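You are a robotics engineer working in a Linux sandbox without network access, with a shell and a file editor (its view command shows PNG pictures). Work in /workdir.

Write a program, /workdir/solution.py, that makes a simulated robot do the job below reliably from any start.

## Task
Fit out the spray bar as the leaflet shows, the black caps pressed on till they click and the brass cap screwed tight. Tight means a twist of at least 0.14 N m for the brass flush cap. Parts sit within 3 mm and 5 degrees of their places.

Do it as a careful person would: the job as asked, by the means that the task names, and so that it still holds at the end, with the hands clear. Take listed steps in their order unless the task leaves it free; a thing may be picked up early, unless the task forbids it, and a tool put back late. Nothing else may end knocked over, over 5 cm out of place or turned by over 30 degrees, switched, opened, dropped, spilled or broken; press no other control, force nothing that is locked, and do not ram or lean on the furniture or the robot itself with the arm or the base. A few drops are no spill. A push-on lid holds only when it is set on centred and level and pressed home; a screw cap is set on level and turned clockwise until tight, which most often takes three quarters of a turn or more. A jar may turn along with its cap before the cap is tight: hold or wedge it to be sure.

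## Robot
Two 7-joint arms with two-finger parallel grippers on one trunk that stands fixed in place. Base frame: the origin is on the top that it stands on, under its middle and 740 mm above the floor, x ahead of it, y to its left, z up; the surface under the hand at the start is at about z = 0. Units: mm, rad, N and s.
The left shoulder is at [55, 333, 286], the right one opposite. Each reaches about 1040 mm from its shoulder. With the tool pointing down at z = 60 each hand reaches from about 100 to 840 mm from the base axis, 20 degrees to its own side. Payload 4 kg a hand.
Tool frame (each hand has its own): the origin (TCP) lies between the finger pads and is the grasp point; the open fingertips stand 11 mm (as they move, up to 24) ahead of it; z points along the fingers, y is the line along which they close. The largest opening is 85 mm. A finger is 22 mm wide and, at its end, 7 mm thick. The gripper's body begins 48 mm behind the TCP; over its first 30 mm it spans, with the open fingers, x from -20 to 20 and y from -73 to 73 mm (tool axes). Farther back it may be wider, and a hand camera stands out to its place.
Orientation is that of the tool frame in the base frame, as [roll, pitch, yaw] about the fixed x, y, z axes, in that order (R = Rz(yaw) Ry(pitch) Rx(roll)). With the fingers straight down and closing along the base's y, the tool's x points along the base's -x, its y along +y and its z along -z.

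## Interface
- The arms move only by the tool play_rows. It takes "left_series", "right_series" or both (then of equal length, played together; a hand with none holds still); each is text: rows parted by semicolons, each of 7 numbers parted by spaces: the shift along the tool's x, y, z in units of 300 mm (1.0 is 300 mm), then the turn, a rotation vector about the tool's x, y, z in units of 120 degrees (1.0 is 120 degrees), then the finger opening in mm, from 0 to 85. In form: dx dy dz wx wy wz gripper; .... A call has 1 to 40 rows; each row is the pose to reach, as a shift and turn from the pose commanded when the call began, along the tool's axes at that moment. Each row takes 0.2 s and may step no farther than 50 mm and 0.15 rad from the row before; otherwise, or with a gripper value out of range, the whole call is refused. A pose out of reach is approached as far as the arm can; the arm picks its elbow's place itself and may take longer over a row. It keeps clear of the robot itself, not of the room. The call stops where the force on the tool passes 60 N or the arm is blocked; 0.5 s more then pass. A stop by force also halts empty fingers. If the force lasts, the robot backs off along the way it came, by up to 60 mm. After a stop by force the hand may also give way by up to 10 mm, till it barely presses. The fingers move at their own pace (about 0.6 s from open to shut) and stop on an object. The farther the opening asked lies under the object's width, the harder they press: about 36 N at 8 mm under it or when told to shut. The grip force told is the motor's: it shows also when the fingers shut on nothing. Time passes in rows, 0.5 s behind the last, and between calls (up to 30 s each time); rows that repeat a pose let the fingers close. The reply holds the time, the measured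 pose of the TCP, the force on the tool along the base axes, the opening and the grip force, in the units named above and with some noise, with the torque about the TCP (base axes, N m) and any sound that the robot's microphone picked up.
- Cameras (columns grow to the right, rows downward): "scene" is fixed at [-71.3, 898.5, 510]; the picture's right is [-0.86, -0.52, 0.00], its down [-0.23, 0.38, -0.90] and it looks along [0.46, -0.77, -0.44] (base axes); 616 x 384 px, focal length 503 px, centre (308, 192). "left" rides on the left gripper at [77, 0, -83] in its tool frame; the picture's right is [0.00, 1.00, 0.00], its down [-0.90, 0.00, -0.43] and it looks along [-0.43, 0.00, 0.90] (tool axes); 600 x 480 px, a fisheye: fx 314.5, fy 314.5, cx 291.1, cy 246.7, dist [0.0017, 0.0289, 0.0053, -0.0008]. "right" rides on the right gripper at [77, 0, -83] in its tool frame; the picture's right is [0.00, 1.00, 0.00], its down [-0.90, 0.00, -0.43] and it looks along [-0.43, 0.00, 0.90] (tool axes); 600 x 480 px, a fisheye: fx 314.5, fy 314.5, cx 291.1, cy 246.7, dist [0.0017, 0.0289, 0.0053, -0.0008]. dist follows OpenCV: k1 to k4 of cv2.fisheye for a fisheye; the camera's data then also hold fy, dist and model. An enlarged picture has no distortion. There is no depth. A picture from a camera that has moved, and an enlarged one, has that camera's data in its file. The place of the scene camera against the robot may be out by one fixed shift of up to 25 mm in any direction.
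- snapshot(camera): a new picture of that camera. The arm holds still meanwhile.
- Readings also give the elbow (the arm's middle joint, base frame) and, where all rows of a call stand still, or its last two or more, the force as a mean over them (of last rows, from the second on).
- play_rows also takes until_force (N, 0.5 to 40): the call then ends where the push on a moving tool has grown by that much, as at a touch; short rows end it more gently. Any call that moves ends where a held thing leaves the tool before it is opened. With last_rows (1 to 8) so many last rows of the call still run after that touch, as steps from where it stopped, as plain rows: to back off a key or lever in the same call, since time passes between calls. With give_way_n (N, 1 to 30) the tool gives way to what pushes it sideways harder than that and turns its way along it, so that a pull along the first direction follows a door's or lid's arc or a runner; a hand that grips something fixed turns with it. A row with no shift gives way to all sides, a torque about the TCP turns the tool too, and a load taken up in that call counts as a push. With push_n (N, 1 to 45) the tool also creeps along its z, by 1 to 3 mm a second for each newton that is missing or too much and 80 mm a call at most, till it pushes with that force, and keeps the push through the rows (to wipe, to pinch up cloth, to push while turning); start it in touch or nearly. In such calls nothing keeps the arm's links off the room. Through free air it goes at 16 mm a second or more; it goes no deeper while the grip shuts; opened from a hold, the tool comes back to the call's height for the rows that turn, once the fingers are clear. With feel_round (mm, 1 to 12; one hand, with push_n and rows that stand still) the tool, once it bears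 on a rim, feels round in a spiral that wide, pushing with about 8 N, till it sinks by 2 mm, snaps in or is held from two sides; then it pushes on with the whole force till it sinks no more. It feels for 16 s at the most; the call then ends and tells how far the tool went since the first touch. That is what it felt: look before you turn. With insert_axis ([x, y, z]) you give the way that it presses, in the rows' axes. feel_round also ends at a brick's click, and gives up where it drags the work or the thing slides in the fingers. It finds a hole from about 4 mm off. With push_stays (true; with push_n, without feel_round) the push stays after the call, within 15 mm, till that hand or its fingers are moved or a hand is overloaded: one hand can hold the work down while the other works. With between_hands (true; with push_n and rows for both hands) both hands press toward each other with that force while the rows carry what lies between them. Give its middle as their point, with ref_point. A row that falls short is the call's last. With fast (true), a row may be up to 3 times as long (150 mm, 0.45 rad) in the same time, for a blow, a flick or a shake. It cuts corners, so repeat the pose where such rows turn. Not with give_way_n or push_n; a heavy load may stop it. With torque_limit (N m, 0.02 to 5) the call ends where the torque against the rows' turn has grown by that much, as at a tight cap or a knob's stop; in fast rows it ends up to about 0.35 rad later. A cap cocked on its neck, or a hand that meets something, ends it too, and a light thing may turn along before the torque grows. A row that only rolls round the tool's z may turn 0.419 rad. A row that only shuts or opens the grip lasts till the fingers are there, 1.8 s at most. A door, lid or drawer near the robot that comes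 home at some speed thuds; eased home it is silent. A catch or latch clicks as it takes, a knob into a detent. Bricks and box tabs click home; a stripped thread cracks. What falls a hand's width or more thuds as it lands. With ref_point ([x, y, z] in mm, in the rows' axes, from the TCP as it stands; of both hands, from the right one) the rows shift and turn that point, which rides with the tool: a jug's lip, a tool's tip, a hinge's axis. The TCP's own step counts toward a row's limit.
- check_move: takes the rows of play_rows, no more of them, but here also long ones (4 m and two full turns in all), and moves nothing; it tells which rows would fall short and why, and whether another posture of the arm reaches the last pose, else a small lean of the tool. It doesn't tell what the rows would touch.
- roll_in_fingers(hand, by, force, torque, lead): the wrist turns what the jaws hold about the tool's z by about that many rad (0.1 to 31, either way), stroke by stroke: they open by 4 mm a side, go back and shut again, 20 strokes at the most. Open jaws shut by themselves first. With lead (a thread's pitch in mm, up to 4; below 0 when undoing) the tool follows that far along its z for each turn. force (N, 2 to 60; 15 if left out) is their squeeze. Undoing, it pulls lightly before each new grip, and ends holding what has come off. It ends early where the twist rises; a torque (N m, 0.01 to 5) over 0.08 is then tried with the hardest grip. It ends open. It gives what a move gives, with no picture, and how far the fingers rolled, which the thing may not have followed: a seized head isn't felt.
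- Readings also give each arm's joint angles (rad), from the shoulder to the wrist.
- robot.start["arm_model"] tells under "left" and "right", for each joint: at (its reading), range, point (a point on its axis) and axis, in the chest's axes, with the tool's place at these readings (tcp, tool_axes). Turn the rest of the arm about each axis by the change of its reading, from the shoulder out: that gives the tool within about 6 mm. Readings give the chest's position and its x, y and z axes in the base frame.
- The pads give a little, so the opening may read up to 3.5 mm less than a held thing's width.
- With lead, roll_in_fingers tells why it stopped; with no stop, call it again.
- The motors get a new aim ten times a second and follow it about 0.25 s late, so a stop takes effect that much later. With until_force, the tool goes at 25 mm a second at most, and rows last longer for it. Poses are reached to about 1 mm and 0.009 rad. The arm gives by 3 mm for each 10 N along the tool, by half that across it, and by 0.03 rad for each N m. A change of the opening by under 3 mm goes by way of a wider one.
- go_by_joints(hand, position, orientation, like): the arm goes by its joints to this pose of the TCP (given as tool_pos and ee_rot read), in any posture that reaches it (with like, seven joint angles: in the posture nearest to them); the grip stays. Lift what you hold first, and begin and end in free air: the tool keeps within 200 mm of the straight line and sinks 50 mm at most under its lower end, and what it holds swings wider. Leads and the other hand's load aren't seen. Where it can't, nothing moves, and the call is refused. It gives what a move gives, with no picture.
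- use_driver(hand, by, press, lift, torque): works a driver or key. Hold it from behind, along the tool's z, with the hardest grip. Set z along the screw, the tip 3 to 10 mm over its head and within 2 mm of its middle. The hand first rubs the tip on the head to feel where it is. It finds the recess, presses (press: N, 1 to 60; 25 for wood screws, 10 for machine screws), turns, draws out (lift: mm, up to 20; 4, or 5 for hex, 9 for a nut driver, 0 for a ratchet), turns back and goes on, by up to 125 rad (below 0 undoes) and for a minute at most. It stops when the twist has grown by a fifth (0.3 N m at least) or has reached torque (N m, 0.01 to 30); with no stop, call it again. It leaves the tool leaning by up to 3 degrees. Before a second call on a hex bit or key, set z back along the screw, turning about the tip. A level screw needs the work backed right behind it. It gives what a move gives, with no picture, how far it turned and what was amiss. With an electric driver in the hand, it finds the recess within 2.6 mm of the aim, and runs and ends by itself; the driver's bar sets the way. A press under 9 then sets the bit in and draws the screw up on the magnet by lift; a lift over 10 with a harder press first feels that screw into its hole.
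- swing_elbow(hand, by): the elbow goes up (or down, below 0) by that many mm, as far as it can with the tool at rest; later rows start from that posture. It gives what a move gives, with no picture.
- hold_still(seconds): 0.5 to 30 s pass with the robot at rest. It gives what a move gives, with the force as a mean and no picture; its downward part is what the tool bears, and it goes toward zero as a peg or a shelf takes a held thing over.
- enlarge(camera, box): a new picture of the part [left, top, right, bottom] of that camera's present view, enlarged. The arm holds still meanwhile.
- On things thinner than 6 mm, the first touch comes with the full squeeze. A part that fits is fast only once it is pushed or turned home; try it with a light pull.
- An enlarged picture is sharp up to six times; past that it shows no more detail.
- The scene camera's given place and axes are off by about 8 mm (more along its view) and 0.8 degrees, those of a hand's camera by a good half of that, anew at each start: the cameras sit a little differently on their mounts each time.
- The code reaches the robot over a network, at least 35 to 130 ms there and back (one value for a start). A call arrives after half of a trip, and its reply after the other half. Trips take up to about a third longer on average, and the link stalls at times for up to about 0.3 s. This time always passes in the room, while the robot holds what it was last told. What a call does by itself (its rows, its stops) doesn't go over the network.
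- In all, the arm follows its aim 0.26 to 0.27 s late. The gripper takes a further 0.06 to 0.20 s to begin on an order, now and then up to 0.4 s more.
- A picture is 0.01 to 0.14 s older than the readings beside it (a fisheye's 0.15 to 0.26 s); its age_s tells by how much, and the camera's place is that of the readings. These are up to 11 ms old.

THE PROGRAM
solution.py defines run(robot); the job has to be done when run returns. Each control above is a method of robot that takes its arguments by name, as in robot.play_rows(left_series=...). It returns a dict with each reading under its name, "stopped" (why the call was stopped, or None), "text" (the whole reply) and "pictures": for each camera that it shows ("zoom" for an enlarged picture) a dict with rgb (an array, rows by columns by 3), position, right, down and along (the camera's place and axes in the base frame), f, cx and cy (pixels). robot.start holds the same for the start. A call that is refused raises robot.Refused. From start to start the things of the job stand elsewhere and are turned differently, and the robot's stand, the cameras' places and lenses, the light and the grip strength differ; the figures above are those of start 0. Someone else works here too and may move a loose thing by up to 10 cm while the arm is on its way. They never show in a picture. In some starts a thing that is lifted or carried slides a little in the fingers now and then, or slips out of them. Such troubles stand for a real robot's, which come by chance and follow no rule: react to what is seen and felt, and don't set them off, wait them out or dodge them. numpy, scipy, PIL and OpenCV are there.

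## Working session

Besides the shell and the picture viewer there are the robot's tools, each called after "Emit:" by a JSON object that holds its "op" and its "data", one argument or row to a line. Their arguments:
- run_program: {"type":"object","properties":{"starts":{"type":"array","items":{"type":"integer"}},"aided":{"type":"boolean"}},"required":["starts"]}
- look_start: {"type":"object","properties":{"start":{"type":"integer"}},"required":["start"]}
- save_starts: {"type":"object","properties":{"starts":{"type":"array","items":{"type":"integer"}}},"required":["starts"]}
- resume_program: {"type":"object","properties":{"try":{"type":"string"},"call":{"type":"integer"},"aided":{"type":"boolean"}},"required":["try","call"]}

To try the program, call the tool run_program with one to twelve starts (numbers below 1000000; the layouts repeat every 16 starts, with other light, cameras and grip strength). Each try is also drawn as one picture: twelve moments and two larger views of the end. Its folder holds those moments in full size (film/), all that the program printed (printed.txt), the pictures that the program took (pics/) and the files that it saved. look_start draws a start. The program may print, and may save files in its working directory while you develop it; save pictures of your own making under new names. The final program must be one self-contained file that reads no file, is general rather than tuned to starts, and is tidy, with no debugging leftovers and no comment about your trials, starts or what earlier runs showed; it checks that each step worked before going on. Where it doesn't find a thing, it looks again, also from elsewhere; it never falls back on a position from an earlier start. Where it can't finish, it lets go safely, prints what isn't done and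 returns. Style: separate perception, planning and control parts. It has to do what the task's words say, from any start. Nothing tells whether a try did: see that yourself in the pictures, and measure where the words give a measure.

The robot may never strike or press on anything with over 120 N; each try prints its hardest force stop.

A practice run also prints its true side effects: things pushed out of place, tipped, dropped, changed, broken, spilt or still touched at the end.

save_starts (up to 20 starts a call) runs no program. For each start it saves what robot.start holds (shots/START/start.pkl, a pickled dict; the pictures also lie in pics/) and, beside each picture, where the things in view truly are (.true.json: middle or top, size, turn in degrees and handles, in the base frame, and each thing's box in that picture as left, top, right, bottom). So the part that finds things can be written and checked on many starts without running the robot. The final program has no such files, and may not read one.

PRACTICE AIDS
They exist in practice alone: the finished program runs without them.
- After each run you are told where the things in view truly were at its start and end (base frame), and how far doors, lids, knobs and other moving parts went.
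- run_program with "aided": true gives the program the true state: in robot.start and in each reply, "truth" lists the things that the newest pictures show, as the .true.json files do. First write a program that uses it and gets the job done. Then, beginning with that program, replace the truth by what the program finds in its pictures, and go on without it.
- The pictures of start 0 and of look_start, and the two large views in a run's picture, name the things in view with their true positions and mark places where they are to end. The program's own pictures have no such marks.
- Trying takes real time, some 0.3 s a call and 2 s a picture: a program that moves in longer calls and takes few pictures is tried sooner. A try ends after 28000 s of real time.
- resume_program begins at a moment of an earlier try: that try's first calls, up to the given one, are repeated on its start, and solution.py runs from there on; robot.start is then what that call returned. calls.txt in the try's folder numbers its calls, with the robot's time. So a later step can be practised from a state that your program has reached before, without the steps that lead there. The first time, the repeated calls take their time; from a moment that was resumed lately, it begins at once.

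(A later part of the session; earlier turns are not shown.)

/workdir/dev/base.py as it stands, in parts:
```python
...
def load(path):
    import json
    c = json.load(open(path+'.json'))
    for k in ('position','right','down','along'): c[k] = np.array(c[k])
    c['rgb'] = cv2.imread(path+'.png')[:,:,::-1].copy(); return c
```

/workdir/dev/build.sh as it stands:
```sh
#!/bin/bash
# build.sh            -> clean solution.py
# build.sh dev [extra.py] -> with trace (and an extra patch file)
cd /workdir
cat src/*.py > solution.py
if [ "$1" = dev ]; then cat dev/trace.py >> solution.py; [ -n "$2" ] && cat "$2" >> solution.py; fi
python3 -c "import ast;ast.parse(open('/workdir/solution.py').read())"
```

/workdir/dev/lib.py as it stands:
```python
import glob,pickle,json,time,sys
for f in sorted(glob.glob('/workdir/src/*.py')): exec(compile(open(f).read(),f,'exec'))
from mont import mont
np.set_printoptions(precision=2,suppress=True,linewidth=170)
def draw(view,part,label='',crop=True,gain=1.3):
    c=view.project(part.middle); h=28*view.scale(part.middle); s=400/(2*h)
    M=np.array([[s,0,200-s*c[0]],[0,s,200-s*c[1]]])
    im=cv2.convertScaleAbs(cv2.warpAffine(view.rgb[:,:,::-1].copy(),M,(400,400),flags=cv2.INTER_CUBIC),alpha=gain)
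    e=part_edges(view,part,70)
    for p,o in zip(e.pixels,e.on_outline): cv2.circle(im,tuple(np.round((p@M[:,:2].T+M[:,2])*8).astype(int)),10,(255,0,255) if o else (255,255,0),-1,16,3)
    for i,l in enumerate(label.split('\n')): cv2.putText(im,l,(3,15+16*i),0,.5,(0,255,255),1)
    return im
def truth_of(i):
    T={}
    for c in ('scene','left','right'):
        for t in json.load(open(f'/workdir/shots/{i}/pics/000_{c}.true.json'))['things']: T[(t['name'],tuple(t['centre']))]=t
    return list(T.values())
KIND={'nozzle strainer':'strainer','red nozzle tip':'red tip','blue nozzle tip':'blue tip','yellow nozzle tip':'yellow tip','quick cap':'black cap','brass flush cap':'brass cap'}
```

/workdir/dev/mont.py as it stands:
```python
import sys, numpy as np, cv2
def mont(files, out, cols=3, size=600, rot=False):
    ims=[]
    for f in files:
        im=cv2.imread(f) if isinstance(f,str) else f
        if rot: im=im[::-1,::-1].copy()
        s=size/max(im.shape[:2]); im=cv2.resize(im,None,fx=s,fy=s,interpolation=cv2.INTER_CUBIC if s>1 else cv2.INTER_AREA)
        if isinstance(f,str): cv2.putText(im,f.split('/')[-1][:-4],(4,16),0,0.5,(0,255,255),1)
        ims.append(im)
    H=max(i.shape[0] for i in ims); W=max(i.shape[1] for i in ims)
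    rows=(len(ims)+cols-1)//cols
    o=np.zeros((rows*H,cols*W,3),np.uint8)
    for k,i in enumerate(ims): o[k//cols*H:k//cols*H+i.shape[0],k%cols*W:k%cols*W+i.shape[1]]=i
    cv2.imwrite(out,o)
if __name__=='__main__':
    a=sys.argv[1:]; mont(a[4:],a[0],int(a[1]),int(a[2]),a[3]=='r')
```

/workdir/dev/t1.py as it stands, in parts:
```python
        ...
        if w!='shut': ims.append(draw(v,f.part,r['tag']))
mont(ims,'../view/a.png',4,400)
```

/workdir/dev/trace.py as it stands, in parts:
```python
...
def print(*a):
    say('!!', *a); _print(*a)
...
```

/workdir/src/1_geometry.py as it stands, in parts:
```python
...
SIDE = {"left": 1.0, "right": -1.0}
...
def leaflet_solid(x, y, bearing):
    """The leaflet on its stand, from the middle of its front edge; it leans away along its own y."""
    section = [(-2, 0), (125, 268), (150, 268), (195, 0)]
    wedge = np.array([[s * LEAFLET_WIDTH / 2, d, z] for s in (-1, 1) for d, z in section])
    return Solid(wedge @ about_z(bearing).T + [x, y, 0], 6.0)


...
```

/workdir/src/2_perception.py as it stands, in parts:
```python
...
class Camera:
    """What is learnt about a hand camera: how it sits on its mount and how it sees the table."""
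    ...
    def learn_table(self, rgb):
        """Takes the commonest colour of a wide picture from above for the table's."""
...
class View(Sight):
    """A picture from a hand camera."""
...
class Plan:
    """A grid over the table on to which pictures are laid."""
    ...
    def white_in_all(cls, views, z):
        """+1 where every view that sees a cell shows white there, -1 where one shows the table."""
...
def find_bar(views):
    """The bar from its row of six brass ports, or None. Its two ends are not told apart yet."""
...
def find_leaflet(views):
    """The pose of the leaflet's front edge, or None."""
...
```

```bash
cd /workdir; for s in 7 12 8; do echo == $s; cut -c1-260 runs/007_start$s/log.txt | grep -v -E '^  |Traceback|^$'; done; wc -l solution.py
```

```text
== 7
1   t=1.0 play l 2  [508.5 483.6 378.8] [-0.  -0.1  0.1] F [-0.4, -0.7, -0.7] T [0.03, 0.01, 0.03] w 85.2 0.0 q [ 0.2  0.5  1.1  1.2 -0.4  1.7 -2.4] {"left joints allow a turn about the tool's z of": [5.934, -0.873]}
2   t=2.0 play r 2  [375.   18.1 380.6] [-0.  0. -0.] F [0.8, 0.0, -0.1] T [-0.07, 0.03, 0.04] w 85.4 0.0 q [ 0.8  0.4  0.   1.2 -0.   1.6  2.3] {"right joints allow a turn about the tool's z of": [6.109, -0.873]}
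3   t=15.4 go_b l 1  [370.2 449.7 379.9] [90.  -0.2 -0.1] F [0.2, -0.4, 0.2] T [0.02, 0.02, 0.0] w 85.2 0.1 q [-0.1  0.   0.2  1.6 -0.   1.5  2. ] 
4   t=19.1 go_b r 1  [ 369.9 -450.   380. ] [-90.   -0.2   0.1] F [-0.8, 0.6, -0.2] T [-0.02, -0.01, 0.0] w 85.4 0.1 q [-0.2  0.   0.2  1.6 -0.   1.5  2. ] 
> survey 
6   t=20.3 play l 3  [400.2 500.8 340.4] [90.   0.3  0.2] F [0.2, -0.2, 0.2] T [0.01, 0.01, 0.0] w 85.2 0.0 q [-0.2  0.2  0.3  1.6 -0.1  1.4  2.1] {"left joints allow a turn about the tool's z of": [1.047, -6.109]}
7     snapshot {'camera': 'left'}
9   t=22.6 play l 7  [399.  257.8 337.9] [90.   0.   0.1] F [0.0, -0.3, 0.0] T [0.03, 0.01, 0.02] w 85.2 0.0 q [ 0.2  0.1 -0.   1.7  0.   1.4  1.4] {"left joints allow a turn about the tool's z of": [1.745, -4.363]}
10     snapshot {'camera': 'left'}
12   t=24.9 play l 7  [401.2  18.4 340.8] [90.1 -0.1 -0.3] F [-0.8, -0.9, 0.1] T [0.02, 0.04, -0.01] w 85.2 0.1 q [ 0.6  0.4 -0.2  1.3  0.1  1.5  0.8] {"left joints allow a turn about the tool's z of": [2.967, -4.712]}
13     snapshot {'camera': 'left'}
15   t=27.8 play l 11  [370.3 451.5 376.7] [90.1  0.1 -0. ] F [-0.4, 0.0, -0.5] T [0.05, 0.01, -0.03] w 85.2 0.1 q [-0.2  0.   0.2  1.6 -0.   1.5  2. ] {"left joints allow a turn about the tool's z of": [1.047, -4.887]}
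<run_path>.Trouble: the left hand did not get there: out of reach
== 12
1   t=1.2 play r 3  [ 422.3 -528.8  380.7] [-0.  -0.1 -0.1] F [-1.0, 0.3, -0.4] T [-0.05, -0.05, -0.03] w 85.3 0.0 q [-0.   0.3  0.7  1.4 -0.2  1.6 -2.5] {"right joints allow a turn about the tool's z of": [1.222, -5.76]}
2   t=3.2 go_b l 1  [488.3 141.5 388.8] [30.4 -0.6  0.8] F [0.3, -1.5, 0.1] T [0.03, -0.02, 0.0] w 85.1 0.1 q [0.4 0.4 0.  1.1 0.  1.6 2.2] {'stopped': 'stopped (left hand): the arm was blocked; the commanded pose is now the measured one', 'the left forearm le
3   t=16.7 go_b r 1  [ 370.3 -449.7  379.8] [-90.    0.2   0.1] F [0.4, 0.4, -0.4] T [0.01, 0.01, -0.04] w 85.3 0.1 q [-0.3  0.   0.1  1.6 -0.   1.5  2. ] {'stops so far': 1}
> survey 
5   t=18.2 play l 10  [449.4 183.8 378.5] [42.7 -1.5 -0.3] F [-1.5, -1.5, 0.4] T [0.14, -0.05, -0.01] w 85.1 0.0 q [0.4 0.2 0.  1.4 0.  1.5 2. ] {'stopped': 'stopped in row 4 (left hand): the force on the tool passed its limit at 60 N (the readings are from af
<run_path>.Trouble: the left hand did not get there: stopped in row 4 (left hand): the force on the tool passed its limit at 60 N (the readings are from after the stop); the commanded pose is now the measured one
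== 8
1   t=1.1 play r 2  [ 424.6 -180.5  381. ] [ 0.  -0.2  0.1] F [-0.5, 0.0, -0.3] T [-0.01, 0.02, 0.03] w 85.4 0.1 q [-0.2  0.3 -0.8  1.4  0.2  1.6  2.6] {"right joints allow a turn about the tool's z of": [5.76, -1.222]}
2   t=5.0 go_b l 1  [369.8 450.2 379.9] [90.   0.2 -0.1] F [-0.8, 0.6, 0.1] T [0.04, 0.02, -0.01] w 85.2 0.1 q [-0.4  0.   0.   1.6 -0.   1.5  2. ] 
3   t=8.2 go_b r 1  [ 369.5 -450.6  380. ] [-90.   0.   0.] F [-0.6, -0.5, 0.4] T [0.03, 0.02, -0.04] w 85.4 0.0 q [-0.4  0.  -0.   1.6  0.   1.5  1.9] 
> survey 
5   t=9.6 play l 3  [399.8 500.5 339.8] [90.  -0.2  0.1] F [-0.1, -0.4, 0.0] T [-0.02, 0.02, 0.01] w 85.2 0.0 q [-0.4  0.2  0.1  1.6 -0.   1.4  2. ] {"left joints allow a turn about the tool's z of": [1.047, -5.236]}
6     snapshot {'camera': 'left'}
8   t=12.0 play l 7  [400.9 258.5 338.2] [90.  -0.4  0.1] F [-0.4, -0.4, 0.1] T [0.0, -0.04, -0.02] w 85.2 0.0 q [ 0.   0.1 -0.2  1.7  0.   1.4  1.3] {"left joints allow a turn about the tool's z of": [1.745, -4.363]}
9     snapshot {'camera': 'left'}
11   t=14.4 play l 7  [398.7  20.7 340.3] [90.1  0.  -0. ] F [0.2, 0.5, 0.5] T [-0.03, 0.03, 0.04] w 85.2 0.1 q [ 0.5  0.4 -0.3  1.3  0.1  1.5  0.7] {"left joints allow a turn about the tool's z of": [3.142, -4.014]}
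12     snapshot {'camera': 'left'}
14   t=17.8 play l 11  [373.8 449.9 378.4] [90.   0.4 -0.2] F [-0.2, 0.3, 1.1] T [-0.02, 0.0, 0.0] w 85.2 0.1 q [-0.3  0.   0.1  1.6 -0.   1.5  2. ] {"left joints allow a turn about the tool's z of": [1.047, -4.887]}
16   t=19.3 play r 3  [ 399.9 -500.1  340.2] [-89.9   0.   -0.1] F [0.5, -0.3, 0.9] T [0.0, -0.01, 0.02] w 85.4 0.1 q [-0.4  0.2  0.1  1.6 -0.   1.4  2.1] {"right joints allow a turn about the tool's z of": [5.236, -1.047]}
17     snapshot {'camera': 'right'}
19   t=21.7 play r 7  [ 400.  -260.3  339. ] [-90.    0.   -0.1] F [0.4, 0.7, -0.6] T [-0.01, 0.01, 0.03] w 85.4 0.1 q [ 0.   0.1 -0.2  1.7  0.   1.4  1.4] {"right joints allow a turn about the tool's z of": [4.363, -1.745]}
20     snapshot {'camera': 'right'}
22   t=24.1 play r 7  [402.6 -23.7 341.4] [-90.    0.   -0.1] F [0.4, 0.0, 0.8] T [0.0, 0.0, 0.03] w 85.4 0.0 q [ 0.5  0.4 -0.4  1.3  0.1  1.5  0.7] {"right joints allow a turn about the tool's z of": [4.014, -2.967]}
<run_path>.Trouble: the right hand did not get there: out of reach
2128 solution.py
```

View /workdir/runs/007_start12/film.png

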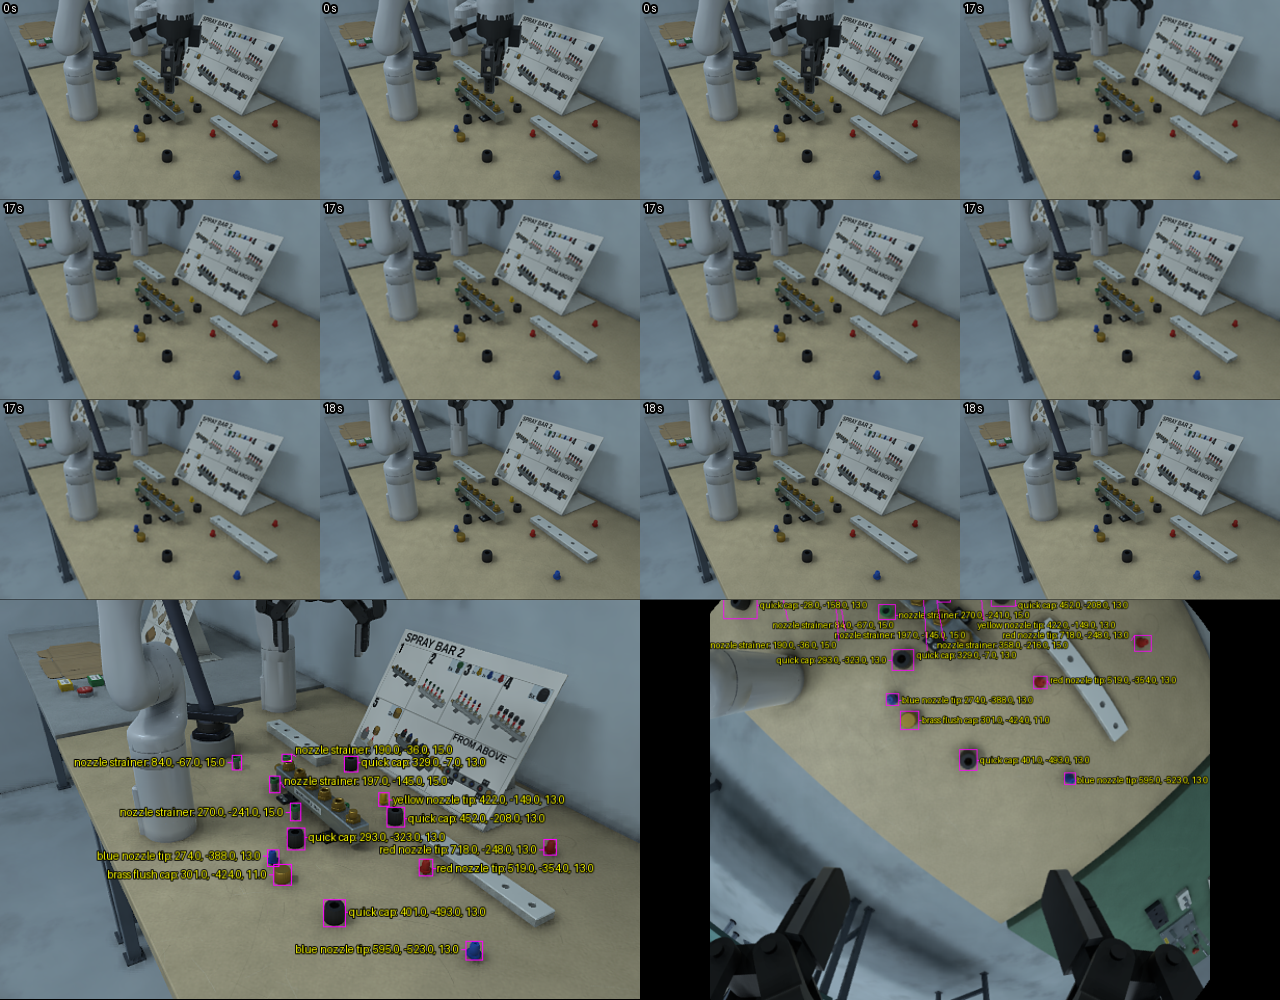

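```bash
cd /workdir; grep -E '^(2|5) ' runs/007_start12/log.txt | cut -c130-; cd dev; python3 - <<'E'
from lib import *
for i in range(36):
    s=pickle.load(open(f'../shots/{i}/start.pkl','rb'))
    print(i,s['left_tool_pos'],np.round(s['left_joint angles'],1),s['left_elbow'],'|',s['right_tool_pos'],np.round(s['right_joint angles'],1),s['right_elbow'],np.round(s['pictures']['scene']['position']))
E
wc -l ../src/*
```

```text
  1.6 2.2] {'stopped': 'stopped (left hand): the arm was blocked; the commanded pose is now the measured one', 'the left forearm leant on something, up to 25 N': '', 'stops so far': 1, 'stopped (left hand)': 'the arm was blocked; the commanded pose is now the measured one'}
.4 0.  1.5 2. ] {'stopped': 'stopped in row 4 (left hand): the force on the tool passed its limit at 60 N (the readings are from after the stop); the commanded pose is now the measured one', "left joints allow a turn about the tool's z of": [1.047, -5.934], 'the left forearm leant on something, up to 10 N': '', 'stops so far': '2, the hardest at 60 N', 'stopped in row 4 (left hand)': 'the force on the tool passed its limit at 60 N (the readings are from after the stop); the commanded pose is now the measured one'}
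0 [359.0, 287.4, 359.2] [-1.   0.6 -1.9  1.7  0.6  1.7  2.2] [169.2, 535.5, 637.6] | [375.5, -24.6, 279.4] [ 0.7  0.3 -0.1  1.5  0.   1.3  2.4] [169.6, -241.3, 683.5] [-71. 898. 510.]
1 [480.5, 551.3, 284.9] [-0.1  0.5  0.6  1.4 -0.3  1.4 -2.4] [246.9, 353.2, 663.3] | [373.7, -42.9, 357.8] [ 0.7  0.3 -0.   1.4  0.   1.5  2.4] [147.6, -257.5, 691.8] [ -32. 1024.  425.]
2 [445.4, 113.8, 321.4] [ 0.   0.4 -0.7  1.4  0.3  1.4  2.4] [223.6, 331.8, 672.5] | [417.1, -193.7, 360.1] [-0.3  0.3 -0.9  1.5  0.2  1.5  2.6] [157.7, -369.7, 689.2] [  64.  -48. 1089.]
3 [498.1, 487.8, 326.6] [ 0.2  0.4  0.8  1.3 -0.3  1.5 -2.5] [242.3, 304.2, 663.8] | [376.3, -2.1, 348.3] [ 0.8  0.3  0.   1.3 -0.   1.5  2.3] [162.5, -234.0, 681.9] [136. 896. 542.]
4 [418.6, 190.6, 301.8] [-0.1  0.2 -0.6  1.6  0.1  1.3  2.6] [157.2, 343.5, 694.0] | [424.5, -177.3, 320.4] [-0.2  0.3 -0.8  1.6  0.2  1.4  2.5] [175.3, -363.7, 687.5] [  29.   78. 1102.]
5 [466.1, 279.4, 293.8] [-0.6  0.5 -1.1  1.6  0.4  1.4  2.6] [205.2, 445.5, 664.5] | [452.5, -81.4, 336.2] [ 0.4  0.4 -0.3  1.3  0.1  1.5  2.5] [209.5, -276.9, 677.1] [ -36. 1023.  351.]
6 [425.6, 174.1, 348.5] [-0.1  0.3 -0.6  1.5  0.2  1.5  2.6] [163.4, 345.3, 693.2] | [496.0, -221.9, 288.5] [-0.4  0.6 -1.1  1.5  0.5  1.4  2.4] [261.9, -426.3, 645.1] [  38. -804.  447.]
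7 [509.5, 483.2, 326.4] [ 0.3  0.5  1.1  1.3 -0.5  1.5 -2.4] [271.4, 278.5, 646.7] | [375.9, 17.1, 313.4] [ 0.8  0.4  0.   1.4 -0.   1.4  2.3] [168.1, -214.7, 677.5] [  24. -865.  395.]
8 [465.1, 281.1, 371.2] [-0.6  0.4 -1.2  1.4  0.4  1.6  2.6] [190.1, 436.5, 669.2] | [423.5, -179.7, 309.0] [-0.2  0.3 -0.8  1.6  0.2  1.3  2.5] [172.6, -363.5, 688.6] [ -81.   34. 1076.]
9 [434.4, 327.1, 271.4] [-0.9  0.7 -1.5  1.7  0.7  1.4  2.4] [206.5, 542.5, 621.7] | [436.5, -145.1, 330.0] [-0.1  0.3 -0.7  1.5  0.2  1.4  2.5] [195.9, -342.8, 681.8] [  97. -846.  405.]
10 [457.7, 503.7, 314.0] [ 0.1  0.4  0.8  1.5 -0.2  1.4 -2.5] [208.7, 321.3, 681.1] | [452.9, 80.3, 325.4] [ 0.8  0.6  0.   0.9 -0.   1.6  2.3] [238.6, -148.6, 622.8] [-321. -360.  782.]
11 [417.5, 192.9, 311.3] [-0.2  0.3 -0.7  1.6  0.2  1.3  2.6] [156.3, 354.4, 695.7] | [431.0, -160.4, 304.4] [-0.1  0.3 -0.8  1.6  0.2  1.3  2.5] [191.6, -354.2, 683.7] [-295.  606.  781.]
12 [458.5, -33.5, 373.4] [ 0.7  0.6  0.   0.9 -0.   1.7  2.4] [231.6, 180.5, 636.5] | [421.2, -531.0, 274.1] [-0.   0.3  0.7  1.7 -0.2  1.2 -2.4] [193.5, -340.4, 683.0] [  539. -1072.   546.]
13 [446.6, 109.9, 297.5] [ 0.2  0.4 -0.5  1.5  0.2  1.3  2.4] [220.6, 312.6, 677.2] | [416.2, -195.8, 328.2] [-0.4  0.3 -1.1  1.6  0.3  1.4  2.5] [172.4, -389.4, 685.4] [  77. -858.  392.]
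14 [440.5, 132.0, 304.9] [ 0.1  0.3 -0.5  1.5  0.2  1.3  2.5] [200.2, 322.6, 683.6] | [467.5, -277.5, 317.1] [-0.7  0.6 -1.4  1.5  0.6  1.5  2.4] [232.2, -485.7, 637.9] [ -32.   75. 1105.]
15 [438.0, 451.5, 325.2] [ 0.5  0.3  1.1  1.6 -0.3  1.4 -2.5] [180.2, 276.1, 683.7] | [376.1, -15.0, 284.3] [ 0.8  0.4 -0.   1.5  0.   1.3  2.3] [169.0, -235.9, 677.7] [ 18. 974. 561.]
16 [431.2, 331.0, 366.7] [ 2.2 -0.8  1.2  1.5  0.8  1.8  2.3] [237.9, 562.8, 586.5] | [375.2, -28.1, 365.9] [ 0.8  0.3  0.   1.3 -0.   1.5  2.4] [151.1, -251.1, 691.0] [-27. 944. 425.]
17 [456.0, 489.6, 363.1] [-0.   0.3  0.5  1.4 -0.1  1.5 -2.6] [178.6, 337.2, 688.3] | [375.8, 16.7, 325.7] [ 0.9  0.4  0.1  1.3 -0.   1.4  2.3] [165.0, -213.0, 676.6] [-420. -576.  372.]
18 [437.5, 141.5, 352.9] [ 0.   0.3 -0.6  1.4  0.2  1.5  2.5] [192.7, 332.5, 685.5] | [473.2, -267.8, 309.7] [-0.6  0.6 -1.3  1.5  0.6  1.5  2.5] [229.7, -470.5, 639.1] [ -67.  -74. 1044.]
19 [362.1, 284.0, 339.1] [ 2.  -0.5  1.2  1.8  0.5  1.6  2.3] [155.2, 522.0, 647.8] | [375.7, -20.7, 274.5] [ 0.7  0.3 -0.1  1.5  0.   1.3  2.4] [170.6, -238.2, 683.0] [-236. 1132.  619.]
20 [473.5, 266.8, 337.3] [-0.6  0.5 -1.3  1.4  0.5  1.5  2.5] [221.9, 456.2, 656.2] | [501.7, -209.0, 282.6] [-0.3  0.5 -1.   1.4  0.5  1.4  2.5] [259.0, -402.8, 649.9] [ -51.  157. 1074.]
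21 [442.3, 316.1, 324.1] [-0.9  0.5 -1.5  1.6  0.5  1.5  2.5] [188.8, 502.2, 650.3] | [373.0, -48.3, 292.7] [ 0.6  0.3 -0.2  1.6  0.1  1.3  2.4] [163.4, -265.7, 689.6] [-54. 986. 492.]
22 [345.5, 149.2, 372.3] [ 0.2  0.1 -0.4  1.6  0.   1.5  2.5] [90.1, 330.4, 707.4] | [425.7, -173.9, 332.7] [-0.2  0.3 -0.8  1.5  0.2  1.4  2.5] [178.4, -359.6, 691.9] [-227. -348.  918.]
23 [438.0, 474.2, 298.0] [ 0.5  0.4  1.2  1.6 -0.4  1.4 -2.4] [209.5, 270.3, 676.6] | [376.2, 1.9, 276.8] [ 0.8  0.4 -0.   1.5  0.   1.3  2.3] [175.6, -224.3, 675.6] [  53. -875.  362.]
24 [387.5, 247.6, 319.3] [-0.8  0.6 -1.7  1.7  0.6  1.5  2.2] [194.7, 498.2, 649.3] | [354.4, -126.0, 368.6] [ 0.2  0.1 -0.5  1.5  0.1  1.5  2.5] [113.7, -325.9, 706.9] [  48.    7. 1121.]
25 [525.7, 323.5, 288.9] [ 0.6  0.5  1.   1.4 -0.4  1.4 -2.8] [236.3, 217.2, 651.9] | [439.5, -134.8, 302.4] [ 0.   0.4 -0.7  1.5  0.2  1.3  2.4] [207.0, -336.1, 679.6] [-135.   63. 1410.]
26 [439.0, 580.5, 296.1] [-0.3  0.4  0.5  1.5 -0.2  1.3 -2.4] [207.9, 377.3, 678.2] | [374.6, 34.7, 314.5] [ 0.9  0.4  0.1  1.3 -0.   1.4  2.3] [167.7, -196.5, 672.8] [-390. 1156.  691.]
27 [427.4, 169.2, 307.1] [-0.1  0.3 -0.7  1.6  0.2  1.3  2.5] [179.9, 352.7, 687.8] | [420.4, -186.6, 313.1] [-0.3  0.3 -0.8  1.6  0.2  1.3  2.5] [171.6, -367.3, 691.2] [ -77.   42. 1113.]
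28 [459.6, -14.7, 360.5] [ 0.7  0.5 -0.   1.   0.   1.6  2.4] [228.8, 195.1, 643.8] | [414.0, -628.3, 280.3] [-0.6  0.4  0.2  1.5 -0.1  1.3 -2.4] [192.2, -419.3, 675.6] [  543. -1112.   435.]
29 [495.3, 223.4, 274.4] [-0.4  0.5 -0.9  1.5  0.4  1.3  2.5] [253.5, 406.7, 653.8] | [468.9, -275.4, 336.2] [-0.6  0.5 -1.3  1.5  0.5  1.5  2.6] [211.2, -455.7, 657.2] [   8. -836.  414.]
30 [359.2, 111.3, 352.9] [ 0.3  0.2 -0.4  1.5  0.1  1.4  2.4] [126.7, 316.3, 700.7] | [491.3, -354.5, 307.4] [ 0.7  0.5  1.2  1.5 -0.5  1.5 -2.6] [218.4, -202.3, 654.2] [-142.   50. 1071.]
31 [347.1, 301.3, 365.3] [ 1.7 -0.4  1.2  1.8  0.4  1.6  2.5] [88.3, 481.6, 678.7] | [374.8, -32.2, 357.2] [ 0.7  0.3 -0.   1.4  0.   1.5  2.4] [153.8, -253.7, 690.9] [  10. 1032.  386.]
32 [505.3, 454.7, 343.2] [ 0.4  0.5  1.1  1.3 -0.4  1.6 -2.5] [253.9, 263.6, 653.2] | [376.4, 8.4, 342.9] [ 0.8  0.4  0.   1.3 -0.   1.5  2.3] [164.4, -219.7, 678.0] [ 38. 971. 400.]
33 [444.6, 425.3, 266.5] [ 0.6  0.4  1.1  1.7 -0.3  1.3 -2.5] [201.5, 254.4, 674.6] | [375.8, 14.3, 353.5] [ 0.8  0.4  0.   1.2 -0.   1.5  2.3] [166.3, -220.9, 676.4] [-682. -772.  526.]
34 [439.5, 134.9, 309.8] [ 0.1  0.3 -0.5  1.5  0.2  1.4  2.5] [196.8, 322.6, 684.5] | [466.5, -279.0, 266.4] [-0.7  0.6 -1.3  1.6  0.6  1.4  2.4] [236.5, -485.8, 632.8] [ 73. 846. 514.]
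35 [391.8, 376.7, 296.7] [ 1.1  0.4  1.6  1.8 -0.4  1.4 -2.5] [143.9, 195.6, 676.2] | [376.1, -13.7, 372.8] [ 0.8  0.3 -0.   1.3  0.   1.6  2.4] [158.5, -241.7, 684.2] [ 58. 926. 387.]
  257 ../src/1_geometry.py
  770 ../src/2_perception.py
  440 ../src/3_planning.py
  584 ../src/4_control.py
 2051 total
```

```bash
cd /workdir
cd dev && cat > t3.py <<'E'
from lib import *
ims=[]
for i in list(range(16))+[16,19,28,31]:
    s=pickle.load(open(f'../shots/{i}/start.pkl','rb')); V=[]
    for h in SIDE:
        c=Camera(s['pictures'][h]); c.learn_table(s['pictures'][h]['rgb']); V.append(View(s['pictures'][h],c,85))
    t=time.time(); L=find_leaflet(V); b=find_bar(V)
    print(i,None if L is None else (L[:2],round(np.degrees(L[2]),1)),b and (b.origin[:2],round(np.degrees(b.bearing),1)),round(time.time()-t,1))
    p=Plan.white_in_all(V,2); im=cv2.cvtColor(((p+1)*127).astype(np.uint8),cv2.COLOR_GRAY2BGR)
    if L is not None:
        P=leaflet_solid(*L).vertices; cv2.polylines(im,[cv2.convexHull(((P[:,1::-1]-[Plan.YS[0],Plan.XS[0]])/4).astype(np.int32))],True,(0,0,255))
    im=im[::-1,::-1].copy(); cv2.putText(im,str(i),(3,15),0,.6,(0,255,255)); ims.append(im)
cv2.imwrite('../view/a.png',np.vstack([np.hstack(ims[k:k+4]) for k in range(0,20,4)]))
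E
python3 t3.py
```

```text
0 (array([530. ,  98.5]), np.float64(-90.0)) (array([307., 134.]), np.float64(90.0)) 1.3
1 (array([487., 157.]), np.float64(-91.3)) (array([273.,  74.]), np.float64(90.0)) 1.2
2 (array([516.,  15.]), np.float64(-92.5)) (array([309.5, -17.5]), np.float64(90.5)) 1.2
3 (array([539.5, 179. ]), np.float64(-90.0)) (array([320.5, 182. ]), np.float64(90.5)) 1.2
4 (array([482.,  36.]), np.float64(-90.0)) (array([262.,  38.]), np.float64(90.5)) 1.2
5 (array([518.5,  27.5]), np.float64(-95.8)) (array([313.5,  69. ]), np.float64(89.1)) 1.3
6 (array([518. , 128.5]), np.float64(-90.0)) (array([311.,  30.]), np.float64(90.0)) 1.2
7 (array([475.5, 124. ]), np.float64(-87.1)) (array([266.5, 130. ]), np.float64(90.5)) 1.2
8 (array([495., 104.]), np.float64(-88.5)) (array([305.5,  78. ]), np.float64(90.0)) 1.2
9 (array([530. ,  26.5]), np.float64(-90.0)) (array([317.,  22.]), np.float64(90.0)) 1.2
10 (array([644.5, 586. ]), np.float64(-89.5)) None 1.3
11 (array([441.5, 150.5]), np.float64(-90.5)) (array([265. ,  19.5]), np.float64(90.0)) 1.2
12 None (array([ 310., -208.]), np.float64(134.8)) 1.2
13 (array([ 528.5, -112. ]), np.float64(-91.8)) (array([320. , -23.5]), np.float64(90.7)) 1.2
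14 (array([414.,  18.]), np.float64(-90.0)) None 1.2
15 (array([512. , 154.5]), np.float64(-92.7)) (array([309.5, 175. ]), np.float64(90.0)) 1.2
16 (array([535. ,  95.5]), np.float64(-89.1)) (array([312.5, 127. ]), np.float64(90.5)) 1.2
19 (array([532., 185.]), np.float64(-90.2)) (array([317.5, 178. ]), np.float64(90.0)) 1.2
28 (array([456., -62.]), np.float64(-42.5)) (array([ 305.5, -217. ]), np.float64(134.8)) 1.2
31 (array([510., 150.]), np.float64(-93.1)) (array([306., 186.]), np.float64(90.0)) 1.2
```

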